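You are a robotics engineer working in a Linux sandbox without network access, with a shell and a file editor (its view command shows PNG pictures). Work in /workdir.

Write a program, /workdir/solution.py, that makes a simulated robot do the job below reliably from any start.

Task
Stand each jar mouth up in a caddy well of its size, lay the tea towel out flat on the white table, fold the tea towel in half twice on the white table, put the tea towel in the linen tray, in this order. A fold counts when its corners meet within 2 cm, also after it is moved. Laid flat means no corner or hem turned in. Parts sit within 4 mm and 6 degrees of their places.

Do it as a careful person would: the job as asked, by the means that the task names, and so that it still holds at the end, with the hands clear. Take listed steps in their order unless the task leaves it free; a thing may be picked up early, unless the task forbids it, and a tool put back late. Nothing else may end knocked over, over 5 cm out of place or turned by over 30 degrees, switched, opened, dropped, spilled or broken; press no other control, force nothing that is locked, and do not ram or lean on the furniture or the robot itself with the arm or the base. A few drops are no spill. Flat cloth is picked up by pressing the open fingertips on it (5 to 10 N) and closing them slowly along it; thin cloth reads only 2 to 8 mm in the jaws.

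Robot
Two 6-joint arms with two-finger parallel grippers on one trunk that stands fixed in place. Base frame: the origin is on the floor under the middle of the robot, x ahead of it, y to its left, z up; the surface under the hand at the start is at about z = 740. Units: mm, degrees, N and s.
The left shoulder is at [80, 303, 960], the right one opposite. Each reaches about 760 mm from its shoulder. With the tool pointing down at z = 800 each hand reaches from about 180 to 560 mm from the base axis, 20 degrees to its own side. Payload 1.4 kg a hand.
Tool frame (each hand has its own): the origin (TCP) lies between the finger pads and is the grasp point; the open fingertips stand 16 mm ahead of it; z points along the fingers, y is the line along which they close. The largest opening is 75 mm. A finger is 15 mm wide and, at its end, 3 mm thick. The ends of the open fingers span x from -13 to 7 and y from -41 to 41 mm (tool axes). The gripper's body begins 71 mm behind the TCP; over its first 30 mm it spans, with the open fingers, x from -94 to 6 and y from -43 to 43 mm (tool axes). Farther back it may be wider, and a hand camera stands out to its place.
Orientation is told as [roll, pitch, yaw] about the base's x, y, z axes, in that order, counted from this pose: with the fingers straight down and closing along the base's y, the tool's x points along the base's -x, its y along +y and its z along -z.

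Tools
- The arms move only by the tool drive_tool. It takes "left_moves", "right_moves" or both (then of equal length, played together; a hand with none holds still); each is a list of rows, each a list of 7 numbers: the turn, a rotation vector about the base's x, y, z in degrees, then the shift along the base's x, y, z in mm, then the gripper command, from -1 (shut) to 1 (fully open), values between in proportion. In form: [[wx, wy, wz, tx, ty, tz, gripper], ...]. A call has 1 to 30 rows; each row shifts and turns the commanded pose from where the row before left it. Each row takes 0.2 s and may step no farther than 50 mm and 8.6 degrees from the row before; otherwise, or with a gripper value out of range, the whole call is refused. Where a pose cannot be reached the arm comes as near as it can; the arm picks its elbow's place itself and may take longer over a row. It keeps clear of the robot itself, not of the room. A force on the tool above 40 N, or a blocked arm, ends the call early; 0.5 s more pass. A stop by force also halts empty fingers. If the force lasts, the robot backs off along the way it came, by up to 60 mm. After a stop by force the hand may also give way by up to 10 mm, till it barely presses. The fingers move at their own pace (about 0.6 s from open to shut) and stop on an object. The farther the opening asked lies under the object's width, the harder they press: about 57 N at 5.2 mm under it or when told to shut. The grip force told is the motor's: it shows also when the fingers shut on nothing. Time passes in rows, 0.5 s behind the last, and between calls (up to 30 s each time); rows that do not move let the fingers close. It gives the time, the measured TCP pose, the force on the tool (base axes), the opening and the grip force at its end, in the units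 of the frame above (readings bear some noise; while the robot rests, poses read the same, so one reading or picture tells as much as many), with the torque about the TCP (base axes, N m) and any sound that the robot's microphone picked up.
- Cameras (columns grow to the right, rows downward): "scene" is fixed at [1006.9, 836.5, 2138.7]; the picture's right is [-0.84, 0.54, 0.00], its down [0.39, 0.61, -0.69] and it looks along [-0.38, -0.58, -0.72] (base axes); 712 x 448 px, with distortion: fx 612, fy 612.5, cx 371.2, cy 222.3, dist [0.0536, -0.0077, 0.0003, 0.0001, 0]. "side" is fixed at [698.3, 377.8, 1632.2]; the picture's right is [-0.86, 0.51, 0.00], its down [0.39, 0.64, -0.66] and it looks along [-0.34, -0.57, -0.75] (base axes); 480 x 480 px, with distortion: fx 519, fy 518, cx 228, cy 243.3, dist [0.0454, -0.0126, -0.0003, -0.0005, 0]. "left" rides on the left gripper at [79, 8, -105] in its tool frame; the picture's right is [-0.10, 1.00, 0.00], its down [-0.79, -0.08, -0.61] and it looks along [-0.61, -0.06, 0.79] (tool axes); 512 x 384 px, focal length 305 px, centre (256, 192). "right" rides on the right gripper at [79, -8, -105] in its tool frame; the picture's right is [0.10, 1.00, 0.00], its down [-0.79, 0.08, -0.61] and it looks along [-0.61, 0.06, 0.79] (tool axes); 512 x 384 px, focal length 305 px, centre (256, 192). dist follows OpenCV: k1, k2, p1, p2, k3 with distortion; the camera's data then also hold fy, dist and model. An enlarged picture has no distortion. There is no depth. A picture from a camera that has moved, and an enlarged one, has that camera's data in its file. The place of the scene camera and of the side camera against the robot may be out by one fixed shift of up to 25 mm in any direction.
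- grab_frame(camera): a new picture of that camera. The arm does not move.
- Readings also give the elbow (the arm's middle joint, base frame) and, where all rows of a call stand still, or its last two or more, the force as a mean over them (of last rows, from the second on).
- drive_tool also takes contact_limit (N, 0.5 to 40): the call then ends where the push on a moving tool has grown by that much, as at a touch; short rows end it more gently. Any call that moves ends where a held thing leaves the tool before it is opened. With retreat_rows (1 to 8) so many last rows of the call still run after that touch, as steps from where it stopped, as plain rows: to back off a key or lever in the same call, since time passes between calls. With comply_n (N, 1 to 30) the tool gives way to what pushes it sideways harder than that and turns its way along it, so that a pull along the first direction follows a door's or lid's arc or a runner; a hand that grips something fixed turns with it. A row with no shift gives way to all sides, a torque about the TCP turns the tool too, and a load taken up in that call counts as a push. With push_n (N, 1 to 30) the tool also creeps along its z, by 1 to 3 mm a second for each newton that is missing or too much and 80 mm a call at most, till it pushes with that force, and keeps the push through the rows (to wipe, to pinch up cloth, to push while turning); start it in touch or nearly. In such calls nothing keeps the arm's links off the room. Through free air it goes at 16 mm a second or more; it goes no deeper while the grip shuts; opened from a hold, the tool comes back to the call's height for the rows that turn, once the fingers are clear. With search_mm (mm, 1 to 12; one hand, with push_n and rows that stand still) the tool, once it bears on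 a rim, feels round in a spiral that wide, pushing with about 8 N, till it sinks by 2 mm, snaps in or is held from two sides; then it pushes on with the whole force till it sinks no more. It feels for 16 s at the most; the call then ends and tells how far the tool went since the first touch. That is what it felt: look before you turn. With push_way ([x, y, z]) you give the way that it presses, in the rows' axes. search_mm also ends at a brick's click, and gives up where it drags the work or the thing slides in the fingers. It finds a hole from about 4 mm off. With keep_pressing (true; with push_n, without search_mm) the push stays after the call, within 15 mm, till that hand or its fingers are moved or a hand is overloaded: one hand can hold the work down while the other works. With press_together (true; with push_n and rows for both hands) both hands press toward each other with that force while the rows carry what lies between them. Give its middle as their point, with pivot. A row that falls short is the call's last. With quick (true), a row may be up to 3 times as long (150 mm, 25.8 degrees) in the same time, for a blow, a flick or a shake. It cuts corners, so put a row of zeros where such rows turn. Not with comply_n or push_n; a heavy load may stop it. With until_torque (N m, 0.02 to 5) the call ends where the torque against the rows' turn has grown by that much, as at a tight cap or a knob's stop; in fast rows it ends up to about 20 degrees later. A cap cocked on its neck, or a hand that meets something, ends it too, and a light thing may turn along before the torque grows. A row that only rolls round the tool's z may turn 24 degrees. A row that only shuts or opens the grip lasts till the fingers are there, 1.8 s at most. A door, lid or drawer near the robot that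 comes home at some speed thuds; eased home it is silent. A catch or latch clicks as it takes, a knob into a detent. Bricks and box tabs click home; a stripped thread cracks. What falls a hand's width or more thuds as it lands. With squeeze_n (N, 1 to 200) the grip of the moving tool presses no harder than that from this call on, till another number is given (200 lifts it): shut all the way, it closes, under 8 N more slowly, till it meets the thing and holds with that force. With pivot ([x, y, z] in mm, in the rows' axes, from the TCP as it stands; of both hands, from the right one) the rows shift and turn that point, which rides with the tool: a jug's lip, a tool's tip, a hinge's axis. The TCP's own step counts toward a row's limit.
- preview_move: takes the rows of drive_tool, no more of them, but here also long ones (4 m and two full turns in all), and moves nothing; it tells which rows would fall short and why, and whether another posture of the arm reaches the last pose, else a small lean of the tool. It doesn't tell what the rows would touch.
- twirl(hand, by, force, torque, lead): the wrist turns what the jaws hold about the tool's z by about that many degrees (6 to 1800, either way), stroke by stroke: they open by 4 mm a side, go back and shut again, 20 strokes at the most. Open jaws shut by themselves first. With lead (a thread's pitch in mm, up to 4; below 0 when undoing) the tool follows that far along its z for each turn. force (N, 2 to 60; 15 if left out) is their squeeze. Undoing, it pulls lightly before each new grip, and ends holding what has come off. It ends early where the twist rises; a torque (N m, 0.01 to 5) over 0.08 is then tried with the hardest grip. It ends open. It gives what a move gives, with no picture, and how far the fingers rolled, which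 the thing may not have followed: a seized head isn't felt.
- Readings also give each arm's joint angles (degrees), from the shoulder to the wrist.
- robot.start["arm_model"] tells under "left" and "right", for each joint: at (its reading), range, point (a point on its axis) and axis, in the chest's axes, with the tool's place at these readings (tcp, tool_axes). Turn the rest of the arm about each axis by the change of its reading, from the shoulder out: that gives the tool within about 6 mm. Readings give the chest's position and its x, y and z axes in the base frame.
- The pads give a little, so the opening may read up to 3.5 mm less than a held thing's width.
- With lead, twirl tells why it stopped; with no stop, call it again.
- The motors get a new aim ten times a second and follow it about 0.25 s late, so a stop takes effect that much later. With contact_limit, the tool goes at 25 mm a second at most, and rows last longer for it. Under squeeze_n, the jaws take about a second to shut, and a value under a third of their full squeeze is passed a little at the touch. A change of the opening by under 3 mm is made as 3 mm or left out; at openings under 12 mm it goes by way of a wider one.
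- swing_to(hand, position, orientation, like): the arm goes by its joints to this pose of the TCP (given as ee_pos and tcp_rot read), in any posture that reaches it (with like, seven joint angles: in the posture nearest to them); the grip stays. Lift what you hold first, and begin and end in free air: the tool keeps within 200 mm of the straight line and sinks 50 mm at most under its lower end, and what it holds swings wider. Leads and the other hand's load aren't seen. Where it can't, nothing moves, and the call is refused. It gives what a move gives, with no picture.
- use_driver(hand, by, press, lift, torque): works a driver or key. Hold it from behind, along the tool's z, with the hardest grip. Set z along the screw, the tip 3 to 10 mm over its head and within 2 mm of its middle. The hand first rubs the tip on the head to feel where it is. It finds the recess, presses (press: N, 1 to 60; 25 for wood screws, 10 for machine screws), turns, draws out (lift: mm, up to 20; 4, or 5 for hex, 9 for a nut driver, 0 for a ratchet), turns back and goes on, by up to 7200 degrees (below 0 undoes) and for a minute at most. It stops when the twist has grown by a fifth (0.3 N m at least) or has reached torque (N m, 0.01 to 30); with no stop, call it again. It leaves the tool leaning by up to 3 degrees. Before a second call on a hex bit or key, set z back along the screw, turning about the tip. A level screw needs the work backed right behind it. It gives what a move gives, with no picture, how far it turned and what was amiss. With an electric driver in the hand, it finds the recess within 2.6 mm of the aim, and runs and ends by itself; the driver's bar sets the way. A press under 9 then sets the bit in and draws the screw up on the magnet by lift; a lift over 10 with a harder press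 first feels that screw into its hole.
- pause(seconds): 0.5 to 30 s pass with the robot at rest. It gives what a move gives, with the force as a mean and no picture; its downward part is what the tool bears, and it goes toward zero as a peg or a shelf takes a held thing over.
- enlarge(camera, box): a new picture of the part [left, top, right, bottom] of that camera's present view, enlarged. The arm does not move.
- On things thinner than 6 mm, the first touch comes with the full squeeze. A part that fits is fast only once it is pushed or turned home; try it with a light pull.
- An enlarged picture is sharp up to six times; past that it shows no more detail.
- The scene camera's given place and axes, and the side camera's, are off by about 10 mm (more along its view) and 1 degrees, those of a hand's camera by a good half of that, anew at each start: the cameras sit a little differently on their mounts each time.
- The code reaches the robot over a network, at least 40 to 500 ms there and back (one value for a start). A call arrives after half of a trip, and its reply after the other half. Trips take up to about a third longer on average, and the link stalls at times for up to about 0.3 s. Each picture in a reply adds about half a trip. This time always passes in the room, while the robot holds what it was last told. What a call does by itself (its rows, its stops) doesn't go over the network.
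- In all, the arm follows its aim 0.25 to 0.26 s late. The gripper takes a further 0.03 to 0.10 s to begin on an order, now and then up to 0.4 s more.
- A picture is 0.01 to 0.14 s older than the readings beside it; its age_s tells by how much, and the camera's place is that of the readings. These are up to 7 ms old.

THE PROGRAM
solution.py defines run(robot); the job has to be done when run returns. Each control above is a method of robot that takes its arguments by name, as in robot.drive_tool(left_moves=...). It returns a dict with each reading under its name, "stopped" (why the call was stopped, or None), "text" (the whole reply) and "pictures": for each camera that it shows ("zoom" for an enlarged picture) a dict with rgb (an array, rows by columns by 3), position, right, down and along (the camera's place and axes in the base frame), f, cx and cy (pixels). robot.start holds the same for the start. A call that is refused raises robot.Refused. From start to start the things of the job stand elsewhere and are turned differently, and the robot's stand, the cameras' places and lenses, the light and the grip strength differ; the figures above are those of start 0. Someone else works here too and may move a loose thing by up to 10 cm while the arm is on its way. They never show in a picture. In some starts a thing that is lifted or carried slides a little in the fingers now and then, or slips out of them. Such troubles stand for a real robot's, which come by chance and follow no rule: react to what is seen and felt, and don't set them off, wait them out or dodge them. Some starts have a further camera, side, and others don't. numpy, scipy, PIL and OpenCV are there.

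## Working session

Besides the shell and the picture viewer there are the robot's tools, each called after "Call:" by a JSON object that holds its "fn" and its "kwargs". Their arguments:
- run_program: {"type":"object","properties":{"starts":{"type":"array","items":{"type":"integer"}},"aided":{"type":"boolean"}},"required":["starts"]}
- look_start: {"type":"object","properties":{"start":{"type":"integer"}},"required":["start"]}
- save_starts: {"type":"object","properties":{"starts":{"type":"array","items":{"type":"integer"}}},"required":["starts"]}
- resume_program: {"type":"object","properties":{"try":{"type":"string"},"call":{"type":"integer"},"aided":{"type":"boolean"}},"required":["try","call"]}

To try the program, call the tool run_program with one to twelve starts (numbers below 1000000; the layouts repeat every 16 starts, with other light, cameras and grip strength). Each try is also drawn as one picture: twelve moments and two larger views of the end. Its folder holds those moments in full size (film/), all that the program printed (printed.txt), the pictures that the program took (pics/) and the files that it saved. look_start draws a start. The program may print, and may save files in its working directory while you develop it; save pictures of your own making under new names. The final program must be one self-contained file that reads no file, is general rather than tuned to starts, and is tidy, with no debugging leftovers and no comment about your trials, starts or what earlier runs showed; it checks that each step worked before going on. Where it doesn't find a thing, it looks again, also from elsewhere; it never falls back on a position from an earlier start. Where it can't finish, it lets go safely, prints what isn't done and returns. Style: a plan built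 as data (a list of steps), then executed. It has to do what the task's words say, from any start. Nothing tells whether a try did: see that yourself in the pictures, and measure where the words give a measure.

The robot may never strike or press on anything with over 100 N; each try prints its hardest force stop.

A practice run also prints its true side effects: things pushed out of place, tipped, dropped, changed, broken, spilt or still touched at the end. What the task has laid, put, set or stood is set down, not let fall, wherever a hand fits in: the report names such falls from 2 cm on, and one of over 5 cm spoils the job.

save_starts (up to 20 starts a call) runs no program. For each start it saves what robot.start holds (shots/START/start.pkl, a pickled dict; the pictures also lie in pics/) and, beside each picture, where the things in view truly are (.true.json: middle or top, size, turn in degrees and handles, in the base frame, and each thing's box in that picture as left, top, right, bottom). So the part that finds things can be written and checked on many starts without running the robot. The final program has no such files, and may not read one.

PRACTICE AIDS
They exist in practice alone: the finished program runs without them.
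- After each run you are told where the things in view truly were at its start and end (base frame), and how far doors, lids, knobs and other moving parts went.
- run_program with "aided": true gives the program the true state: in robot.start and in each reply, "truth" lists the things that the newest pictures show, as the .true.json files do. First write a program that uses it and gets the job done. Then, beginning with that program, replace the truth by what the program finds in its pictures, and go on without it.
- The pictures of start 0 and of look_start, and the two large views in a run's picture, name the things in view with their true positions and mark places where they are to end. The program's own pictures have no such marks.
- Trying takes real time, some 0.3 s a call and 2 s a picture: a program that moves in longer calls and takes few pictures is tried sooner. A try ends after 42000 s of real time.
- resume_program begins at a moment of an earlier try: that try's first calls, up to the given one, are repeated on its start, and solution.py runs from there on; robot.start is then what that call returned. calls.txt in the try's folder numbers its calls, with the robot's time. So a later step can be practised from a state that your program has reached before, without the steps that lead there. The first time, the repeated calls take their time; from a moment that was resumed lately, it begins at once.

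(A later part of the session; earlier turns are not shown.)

```bash
cd /workdir; sh dev/r3.sh 1; python3 dev/t91.py 106
```

```text
/workdir/runs/106_start86
 VARIANT 0
 see_towel ('t009', 'area 0.47 seen 1.00 rag 6', 'sides', array([181., 311., 184., 308.]), 'true', [16, 8, 309, 312, 307, 315], array([6., 1., 1., 3.]), 'err', array([11.,  8.,  4.,  4.]), 0.48)
 HAUL Doubling HOOK c21.4 gap45 turn2 l [521   4]>[571  74] r [ 502 -107]>[553 -61]
 sight ('left', array([2., 7.]), 'true corners', [[1.0, -3.0], [-4.0, 12.0]])
 sight ('right', array([3., 5.]), 'true corners', [[1.0, -3.0], [-4.0, 12.0]])
 pinch ([[6, -12, 13]], [('l', 46.2, 0), ('r', 4.0, 22)], [[375, 3, 16], [373, 2, 8], [674, 30, 1], [676, 39, 3]], [8, 8, 303, 303, 301, 305])
 clamp ([('l', 2.4, 60), ('r', 4.0, 22)], '')
 done [[386, 77, 14], [389, 77, 1], [674, 20, 2], [655, 33, 2]] [13, 22, 273, 290, 294, 270] [('l', 2.4, 60), ('r', 47.8, 0)] 
 sight ('right', array([0., 0.]), 'true corners', [[20.0, -38.0], [17.0, -39.0]])
 lift ([('l', 2.4, 60), ('r', 0.0, 43)], 'tip z15 | -144 -61 9 | -141 -64 1 | 147 -18 2 | 129 -30 2')
 lift ([('l', 2.4, 61), ('r', 0.0, 44)], 'tip z15 | -146 -59 9 | -143 -61 1 | 147 -16 2 | 130 -28 2')
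 lift ([('l', 2.4, 60), ('r', 1.8, 60)], 'tip z14 | -152 -49 7 | -148 -51 1 | 149 -10 2 | 132 -16 2')
 pinch ([[8, -4, 17]], [('l', 2.4, 60), ('r', 1.8, 60)], [[377, 62, 7], [381, 64, 1], [676, 9, 2], [659, 16, 2]], [7, 19, 285, 300, 304, 282])
 carry ([[2, -4, 6], [-1, 5, 2]], [('l', 2.4, 60), ('r', 1.8, 60)], [[452, 140, 1], [443, 137, 1], [459, 131, 1], [483, 131, 2]], [9, 24, 33, 17, 11, 41])
 done [[439, 137, 1], [431, 136, 1], [451, 129, 1], [475, 128, 1]] [8, 24, 37, 22, 15, 45]  ('local', [[-11, 0, 0], [-18, -5, 0], [4, -3, 0], [25, 8, 0]])
 see_towel ('t085', 'area 0.26 seen 1.00 rag 20', 'sides', array([170., 190., 171., 184.]), 'true', [8, 24, 37, 22, 15, 45], array([1., 1., 1., 1.]), 'err', array([ 7.,  8., 14., 38.]), 0.29)
```

View /workdir/view/a.png

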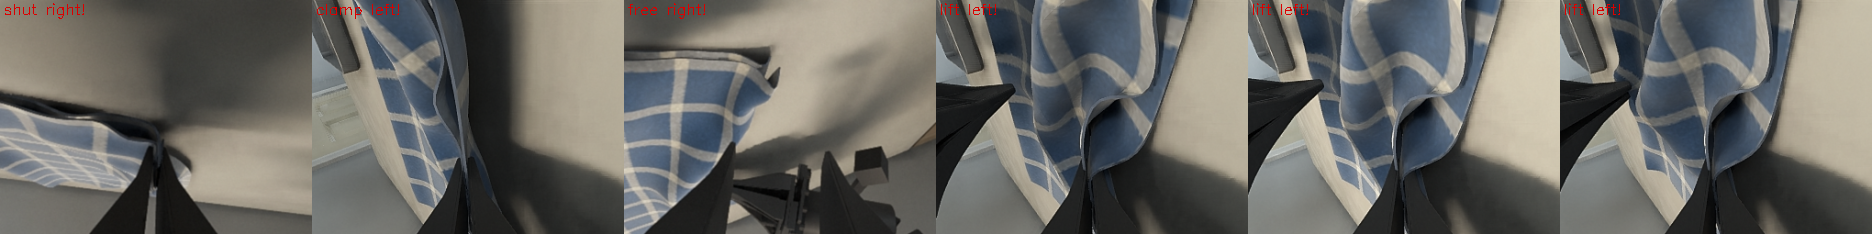

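```bash
cd /workdir; ls src; wc -l src/*; cat src/72*
```

```text
00_head.py
10_arm.py
20_rig.py
30_view.py
35_calib.py
40_find.py
42_jars_see.py
43_close.py
45_room.py
50_station.py
55_survey.py
60_jar_plan.py
62_jar_move.py
70_towel_see.py
72_towel_haul.py
74_towel_steps.py
80_plan.py
   111 src/00_head.py
   196 src/10_arm.py
   144 src/20_rig.py
   144 src/30_view.py
   250 src/35_calib.py
   162 src/40_find.py
   145 src/42_jars_see.py
    99 src/43_close.py
    85 src/45_room.py
   160 src/50_station.py
   178 src/55_survey.py
   119 src/60_jar_plan.py
   252 src/62_jar_move.py
   350 src/70_towel_see.py
   443 src/72_towel_haul.py
   493 src/74_towel_steps.py
    41 src/80_plan.py
  3372 total
# ------------------------------------------------------------------------------- hauling the towel

HOVER, NEAR, LOOSE_HOLD = 70.0, 20.0, 20.0
HAND_ANGLES = [np.arange(-75, 76, 15) * DEG, np.arange(-70, 91, 10) * DEG, np.arange(-60, 61, 15) * DEG]
SUBSTEPS, TOP = 6, 4


@dataclass
class Pinch:
    """How the fingers take up cloth and put it down.

    They come down this far open, with their middle `lead` outward of the point at which they meet,
    which lies `depth` inside the cloth. They press with `force`, the outer finger lower by the angle
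    `cant`, and stay open by `bulk` at least when they have caught enough. `strictness` tells how much
    the direction in which they close matters, `firmness` how much their slant does and `within` how
    much the place does. They draw the cloth over the table by `drag` and let go at the height `drop`,
    opening as far as at first or to `parting`.
    """
    opening: float
    lead: float
    strictness: float
    within: float
    drop: float
    depth: float = 35.0
    drag: float = 70.0
    force: float = 4.0
    bulk: float = 1.4
    cant: float = 0.0
    firmness: float = 1.0
    parting: float | None = None


CORNER_PINCH = Pinch(opening=54, lead=27, strictness=3, within=6, drop=28, cant=2.5 * DEG)
TOP_LAYER_PINCH = Pinch(opening=42, lead=0, strictness=3, within=4, drop=25)
MIDDLE_PINCH = Pinch(opening=48, lead=0, strictness=6, within=2.5, drop=13, drag=120, force=7)
PEEL = Pinch(opening=64, lead=32, strictness=6, within=3, drop=14, force=6, bulk=1, cant=3.2 * DEG, firmness=5, parting=48)
CREASE_PINCH = Pinch(opening=72, lead=0, strictness=12, within=2.5, drop=10, drag=140, force=8, cant=-3 * DEG)
HOOK = Pinch(opening=46, lead=0, strictness=12, within=1.5, drop=14, depth=28, force=2, cant=58 * DEG, firmness=15, parting=14)
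RESTING_TOUCH = Pinch(opening=14, lead=0, strictness=0.1, within=15, drop=0, force=2)
WIDE_TOUCH = Pinch(opening=70, lead=0, strictness=30, within=8, drop=0, force=5, firmness=30)
NUDGE = Pinch(opening=44, lead=0, strictness=40, within=2.5, drop=0, force=12, firmness=30, parting=20)
SCOOP = replace(HOOK, opening=40, lead=40, within=5, drop=16, depth=34, parting=22)


@dataclass
class Pull:
    """What one hand does with the towel.

    The fingers meet at the first point of the track, let go at its last point and then move on by
    `sweep`. `outward` is the heading of the line of the fingers that is wanted at each point, and
    `flips` are the ways round that the hand may be. By `mark` its camera checks the first point.
    """
    arm: Arm
    kind: Pinch
    track: np.ndarray
    outward: np.ndarray
    sweep: np.ndarray
    mark: Patch | None = None
    flips: tuple = (0.0, np.pi)
    tilt: np.ndarray | float = 0.0
    roll: np.ndarray | float = 0.0

    def attitude(self, outward, tilt, roll, flip, twist, lean, cant):
        wanted = turn_about(2, outward + np.pi / 2 + twist) @ turn_about(0, self.kind.cant + tilt) @ turn_about(2, flip + roll)
        return wanted @ turn_about(0, cant) @ attitude(0, lean)


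def cheapest_sequence(costs, axes, weight):
    """The cheapest way through one grid of costs after the other; steps cost their square.

    It never moves along the first axis. Returns the cost and the values of the axes on the way.
    """
    totals = [costs[0]]
    for cost in costs[1:]:
        total = totals[-1]
        for index, axis in enumerate(axes[1:], 1):
            steps = weight * (axis[:, None] - axis) ** 2
            total = np.moveaxis((np.moveaxis(total, index, -1)[..., None] + steps).min(axis=-2), -1, index)
        totals.append(total + cost)
    grid = np.stack(np.meshgrid(*axes, indexing="ij"), axis=-1).reshape(-1, len(axes))
    way = [grid[totals[-1].argmin()]]
    for total in totals[-2::-1]:
        steps = np.where(grid[:, 0] == way[0][0], weight * norm(grid - way[0]) ** 2, np.inf)
        way.insert(0, grid[(total.ravel() + steps).argmin()])
    return totals[-1].min(), np.array(way)


class Haul:
    """One or two hands pinch the towel, take it along their tracks and let go of it.

    A hand's path has a station every SUBSTEPS: over the first point of its track, at each point,
    at the end of the sweep and over that.
    """

    def __init__(self, station, *pulls):
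        self.station, self.rig, self.room = station, station.rig, station.room
        self.pulls, self.arms = {pull.arm: pull for pull in pulls}, [pull.arm for pull in pulls]
        self.paths, self.cost, costs = {}, np.inf, {}
        if len(pulls) == 2 and self.room.free_space(np.linspace(*(pull.track[TOP:] for pull in pulls), 15)).min() < 5:
            return
        for pull in pulls * len(pulls):
            costs[pull.arm], self.paths[pull.arm] = self.steer(pull)
            self.cost = sum(costs.values())
            if self.cost > 1e3 or len(self.paths) == len(pulls) and self.mutual_gap > 20:
                return
        self.cost += 1e3 * (self.mutual_gap < 8)

    def gap(self, arm, joints, other, index):
        return gap_between(arm, joints, other, self.paths[other][index], [self.pulls[a].kind.opening for a in (arm, other)])

    @property
    def mutual_gap(self):
        arm, other = self.arms[0], self.arms[-1]
        return np.inf if arm is other else self.gap(arm, self.paths[arm], other, slice(None)).min()

    def steer(self, pull):
        """The cost and the joint path of the best attitudes of a hand along its track."""
        arm, other, kind = pull.arm, self.rig.other(pull.arm), pull.kind
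        spot, beyond = pull.track[0] + kind.lead * heading(pull.outward[0]), pull.track[-1] + pull.sweep
        tips = np.vstack([spot + HOVER * UP, spot, pull.track[1:], beyond, beyond + HOVER * UP])
        wanted = np.pad(np.column_stack(np.broadcast_arrays(pull.outward, pull.tilt, pull.roll)), ((1, 2), (0, 0)), mode="edge")
        axes, costs = [np.array(pull.flips), *HAND_ANGLES], []
        flip, twist, lean, cant = np.meshgrid(*axes, indexing="ij")
        for index, tip in enumerate(tips):
            joints = arm.reach_tip(tip, pull.attitude(*wanted[index], flip, twist, lean, cant))
            margin = 6 + 2 * arm.slack(joints) / DEG
            usable = (margin > 6) & ((index != 1) | (cant == 0))
            for opening in np.linspace(kind.opening, 0, 4 if index == 1 else 1):
                margin[usable] = np.minimum(margin[usable], self.room.clearance(arm, joints[usable], opening) - 4)
            usable &= margin > 0
            if not usable.any():
                return np.inf, None
            if other in self.paths:
                gaps = self.gap(arm, joints[usable], other, index * SUBSTEPS)
                margin[usable] = np.minimum(margin[usable], np.maximum(gaps - 14, (gaps - 14) / 6))
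            posture = kind.strictness * twist ** 2 + kind.firmness * (cant ** 2 + 0.3 * lean ** 2)
            posture *= 3 if index in (1, len(tips) - 3) else 0.3
            costs.append(np.where(usable, 3 * np.exp(-np.maximum(margin, -20) / 7) + posture, 1e4))
        cost, angles = cheapest_sequence(costs, axes, 2.0)
        stations = np.arange(len(tips)) * SUBSTEPS
        steps = resample(np.column_stack([tips, wanted, angles]), stations, np.arange(stations[-1] + 1))
        path = arm.reach_tip(steps[:, :3], pull.attitude(*steps[:, 3:].T))
        is_sound = (arm.slack(path).min() > -2.5 * DEG and abs(np.diff(path, axis=0)).max() < 20 * DEG
                    and self.room.clearance(arm, path, kind.opening).min() > 2)
        return cost + 1e3 * (not is_sound), path

    def posture(self, arm, station, shift=0.0):
        """An arm's posture at a station of its path, with the hand shifted."""
        return arm.shift_tip(self.paths[arm][station * SUBSTEPS - (station < 0)], shift)

    @property
    def turn(self):
        """The angle by which the haul turns the towel."""
        one, *others = self.pulls.values()
        headings = bearing(one.track - others[0].track) if others else one.outward
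        return headings[-1] - headings[0]

    @property
    def lay(self):
        """The way in which the haul lays the towel down."""
        track = self.pulls[self.arms[-1]].track
        return unit(at_height(track[-1] - track[-3], 0.0))

    def hover(self, arms):
        for arm in arms:
            arm.opening = self.pulls[arm].kind.opening
            self.station.travel(arm, self.paths[arm][0], rest=2)

    def sight(self, arm):
        """How far the cloth lies beside where a hand expects it, as far as its camera can tell."""
        mark = self.pulls[arm].mark
        if not mark:
            return np.zeros(3)
        view = self.station.look(self.station.cameras[arm.name])
        findings = [replace(mark, corner=mark.corner + rise * UP).locate(view) for rise in range(-9, 10, 3)]
        match, shift = max(findings, key=lambda finding: finding[0])
        return shift * (match > 0.6)

    def shift(self, arm, shift, first=0):
        self.paths[arm][first:] = arm.shift_tip(self.paths[arm][first:], shift)

    def approach(self, towel):
        station = self.station
        station.park(*[arm for arm in station.arms if arm not in self.arms] or self.arms[1:])
        self.hover(self.arms)
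        if any(map(towel.has_moved, station.watch(surroundings(towel.outline, 60)))):
            raise Trouble("the tea towel has been moved")
        for arm in self.arms:
            self.shift(arm, self.sight(arm))

    def press(self, arms, force):
        """Presses open fingertips on their spots; those that come down beside them try again."""
        shifts = {arm: np.zeros(3) for arm in arms}
        for attempt in range(4):
            self.rig.follow({arm: straight(arm, arm.joints, self.posture(arm, 1, shift + NEAR * UP))
                             for arm, shift in shifts.items()}, speed=0.4, rest=0)
            self.rig.follow({arm: [self.posture(arm, 1, shift - 3 * UP)] for arm, shift in shifts.items()},
                            speed=0.15, press=force, rest=2)
            misses = {arm: at_height(arm.tip - arm.tip_at(self.posture(arm, 1)), 0.0) for arm in shifts}
            shifts = {arm: shifts[arm] - 0.8 * miss for arm, miss in misses.items()
                      if norm(miss) > self.pulls[arm].kind.within + attempt}
            if not shifts:
                return

    def shut(self, aims, opening=0.0):
        """Closes jaws at some aims, going on when the gathering cloth is taken for a slip."""
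        for _ in range(3):
            with suppress(Slip):
                self.rig.send({arm: [aim] * 2 for arm, aim in aims.items()}, [opening] * 2)
                return

    def clamp(self, arm, posture, share):
        """Shuts a hand that lies on its side, lowering it by a share of its opening towards the lower finger."""
        across = arm.pose[1][:, 1]
        with suppress(Slip):
            self.rig.follow({arm: [arm.shift_tip(posture, -share * arm.opening * np.sign(across[2]) * across)]}, speed=0.15, opening=4.0)
        self.shut({arm: arm.aim})

    def check_hold(self, arm):
        if arm.width < self.pulls[arm].kind.bulk:
            raise Trouble("the finger does not get under the towel")

    def ramp(self, arm, opening):
        """Moves the jaws slowly, and the hand not at all."""
        with suppress(Slip):
            self.rig.send({arm: [arm.aim] * 4}, np.linspace(arm.opening, opening, 5)[1:])

    def lift(self, arms, height):
        with suppress(Slip):
            self.rig.follow({arm: [arm.shift_tip(arm.joints, height * UP)] for arm in arms}, rest=2)

    def gather(self, arms, kind):
        """Closes pressed fingers slowly along the cloth, keeping up the push."""
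        aims = {}
        for arm in arms:
            tool = arm.pose[1]
            line = at_height(tool[:, 1], 0.0) * (tool[:, 1] @ heading(self.pulls[arm].outward[0]))
            canted = arm.reach_tip(arm.tip, tilted(0.6 * kind.cant * line) @ tool)
            aims[arm] = arm.aim + np.outer(np.linspace(0.3, 1, 5), arm.shift_tip(canted, -kind.lead * line) - arm.joints)
        with suppress(Slip):
            self.rig.send(aims, np.linspace(kind.opening, LOOSE_HOLD, 5))
        for opening in (LOOSE_HOLD, 0.0):
            self.shut({arm: aim[-1] for arm, aim in aims.items()}, opening)

    def pinch(self, arms):
        """Takes up the cloth, trying again and harder where the fingers catch too little."""
        kind = self.pulls[arms[0]].kind
        for attempt in range(4):
            self.press(arms, kind.force + 1.5 * attempt)
            self.gather(arms, kind)
            self.lift(arms, 10)
            arms = [arm for arm in arms if arm.width < kind.bulk]
            if not arms:
                return
            self.rig.follow({arm: [self.posture(arm, 1, NEAR * UP)] for arm in arms}, speed=0.3)
            self.rig.set_jaws(dict.fromkeys(arms, kind.opening))
        raise Trouble("the fingers do not catch the towel")

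    def advance(self, first, last, speed=0.6):
        """Follows a part of the paths; cloth that slips from one hand in the air is still laid down by the other."""
        parts = {arm: path[first:last + 1] for arm, path in self.paths.items()}
        try:
            self.rig.follow(parts, speed, rest=2)
        except Slip:
            reached = first + sum(norm(part - arm.joints) for arm, part in parts.items()).argmin()
            if reached < 2.5 * SUBSTEPS:
                raise
            self.advance(reached, last, speed)

    def span(self, index):
        return norm(np.subtract(*(arm.tip_at(path[index]) for arm, path in self.paths.items())))

    def stretch(self, first, last):
        """Parts the hands along their paths till the cloth holds them back, and keeps them that far apart."""
        one, two = self.arms
        steps = int(np.clip(np.ceil((self.span(last) - self.span(first)) / 25), 1, last - first))
        for index in np.linspace(first, last, steps + 1)[1:].round().astype(int):
            self.advance(index, index, speed=0.3)
            if self.span(index) - norm(one.tip - two.tip) > 22:
                break
        inward = unit(two.tip - one.tip) * max(self.span(last) - norm(one.tip - two.tip), 0) / 2
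        self.shift(one, inward, last)
        self.shift(two, -inward, last)

    def carry(self):
        first, top = 2 * SUBSTEPS, (TOP + 1) * SUBSTEPS
        if len(self.arms) == 2:
            self.advance(first, top)
            first = top + SUBSTEPS
            self.stretch(top, first)
        self.advance(first, -2 * SUBSTEPS - 1)
        self.rig.settle({arm: self.posture(arm, -2) for arm in self.arms}, within=6, tries=1)

    def release(self, arms):
        self.rig.set_jaws({arm: self.pulls[arm].kind.parting or self.pulls[arm].kind.opening for arm in arms})
        self.rig.follow({arm: self.paths[arm][-2 * SUBSTEPS:] for arm in arms}, speed=0.35)

    def rise(self, arms):
        """Takes the fingertips straight up off the cloth."""
        with suppress(Slip):
            self.rig.follow({arm: arm.shift_tip(np.tile(arm.joints, (3, 1)), np.outer([15, 40, HOVER], UP)) for arm in arms}, speed=0.4)

    def run(self, towel):
        self.approach(towel)
        self.pinch(self.arms)
        self.carry()
        self.release(self.arms)


class Spreading(Haul):
    """How far the hands can part shows only in the air, so the lay is planned anew there."""

    def refitted(self, pull, last):
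        """A pull along the hand's present path, but lower if the hands are as far apart as on a long hem."""
        track, top, floor = pull.track.copy(), pull.track[TOP, 2], pull.track[-1, 2]
        track[TOP + 1:] = pull.arm.tip_at(self.paths[pull.arm][last:-2 * SUBSTEPS:SUBSTEPS])
        if self.span(last) + 2 * pull.kind.depth > (TOWEL_WIDTH + TOWEL_LENGTH) / 2:
            track[TOP + 1:, 2] -= (track[TOP + 1:, 2] - floor) * (top - TABLE_Z - TOWEL_WIDTH) / (top - floor)
        return replace(pull, track=track)

    def stretch(self, first, last):
        parted = {arm: path.copy() for arm, path in self.paths.items()}
        super().stretch(first, last)
        anew = Haul(self.station, *(self.refitted(pull, last) for pull in self.pulls.values()))
        if anew.cost < 1e3 and all(abs(path[last] - arm.joints).max() < 60 * DEG for arm, path in anew.paths.items()):
            self.paths = anew.paths
        elif self.mutual_gap < 8:
            self.paths = parted
            self.rig.set_jaws({self.arms[0]: CORNER_PINCH.opening})


class Hooking(Haul):
    """The second hand lifts a corner of the towel, so that the first can put a finger under all layers,
    run it along the edge and shut on it there. The second then strokes its corner flat again."""

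    def run(self, towel):
        hook, helper = self.arms
        self.approach(towel)
        self.pinch([helper])
        for first, last, speed in ((2, 3, 0.4), (3, 6, 0.2)):
            self.advance(first * SUBSTEPS, last * SUBSTEPS, speed)
            self.rig.settle({hook: self.posture(hook, last)}, within=HOOK.within, tries=3)
        self.clamp(hook, self.posture(hook, 6), 0.3)
        self.rig.follow({helper: self.paths[helper][6 * SUBSTEPS:-2 * SUBSTEPS]}, speed=0.3)
        self.rig.settle({helper: self.posture(helper, -2)}, within=3, tries=2)
        self.release([helper])
        self.check_hold(hook)


class Doubling(Haul):
    """Lifts the halved towel by its middle line. A pinch at its open side would shift the layers,
    so the first hand hooks it there; the second then pinches the crease."""

    def __init__(self, station, hook, pinch, hooking):
        super().__init__(station, hook, pinch)
        self.hooking, self.cost = hooking, self.cost + hooking.cost

    def gather(self, arms, kind):
        """The stiff crease is pushed up into an arch, and that is gripped clear of the table."""
        (arm,) = arms
        self.ramp(arm, kind.opening / 2)
        raised = arm.shift_tip(arm.joints, 10 * UP)
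        with suppress(Slip):
            self.rig.follow({arm: [(arm.joints + raised) / 2]})
            self.rig.settle({arm: raised}, within=3, tries=3)
        self.shut({arm: arm.aim})

    def run(self, towel):
        hook, helper = self.arms
        self.station.park(helper)
        self.hover([hook])
        self.hooking.shift(hook, self.sight(hook))
        self.hooking.run(towel)
        self.hover([helper])
        self.shift(helper, self.sight(helper))
        self.pinch([helper])
        self.carry()
        self.release([hook])
        self.release([helper])


class Towing(Haul):
    """One hand that lies on its side draws the folded towel by its second crease."""

    def run(self, towel):
        (arm,) = self.arms
        self.approach(towel)
        self.press([arm], SCOOP.force)
        inward = -heading(self.pulls[arm].outward[0])
        self.rig.follow({arm: [self.posture(arm, 1, way * inward) for way in (8, 16, 24)]}, speed=0.12, press=SCOOP.force, rest=2, sliding=True)
        self.clamp(arm, arm.shift_tip(arm.joints, 25 * inward), 0.45)
        self.check_hold(arm)
        self.advance(2 * SUBSTEPS, -2 * SUBSTEPS - 1, speed=0.4)
        self.rig.settle({arm: self.posture(arm, -2)}, within=4, tries=2)
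        self.release([arm])


class Slide(Haul):
    """Fingertips that rest on the towel move all its layers over the table together."""

    def run(self, towel):
        force = self.pulls[self.arms[0]].kind.force
        self.approach(towel)
        self.press(self.arms, force)
        self.rig.follow({arm: path[SUBSTEPS:-2 * SUBSTEPS] for arm, path in self.paths.items()},
                        speed=0.4, press=force, rest=2, sliding=True)
        self.rise(self.arms)


class Nudge(Haul):
    """One finger pins the layers that stick out, while the other draws the uppermost one towards it."""

    def run(self, towel):
        (arm,) = self.arms
        self.approach(towel)
        self.press([arm], NUDGE.force)
        self.ramp(arm, NUDGE.parting)
        self.rise([arm])


@dataclass
class Option:
    """A haul that is not worked out yet, with a rough cost."""
    cost: float
    pulls: list
    make: Callable = Haul

    def __lt__(self, other):
        return self.cost < other.cost


def best_haul(station, options, enough=5):
    """The best of the first few options that the arms can carry out."""
    found = []
    for option in sorted(options):
        haul = option.make(station, *option.pulls)
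        if haul.cost < 1e3:
            found.append((option.cost + haul.cost, haul))
        if len(found) == enough:
            break
    return min(found, key=lambda pair: pair[0], default=(0, None))[1]
```

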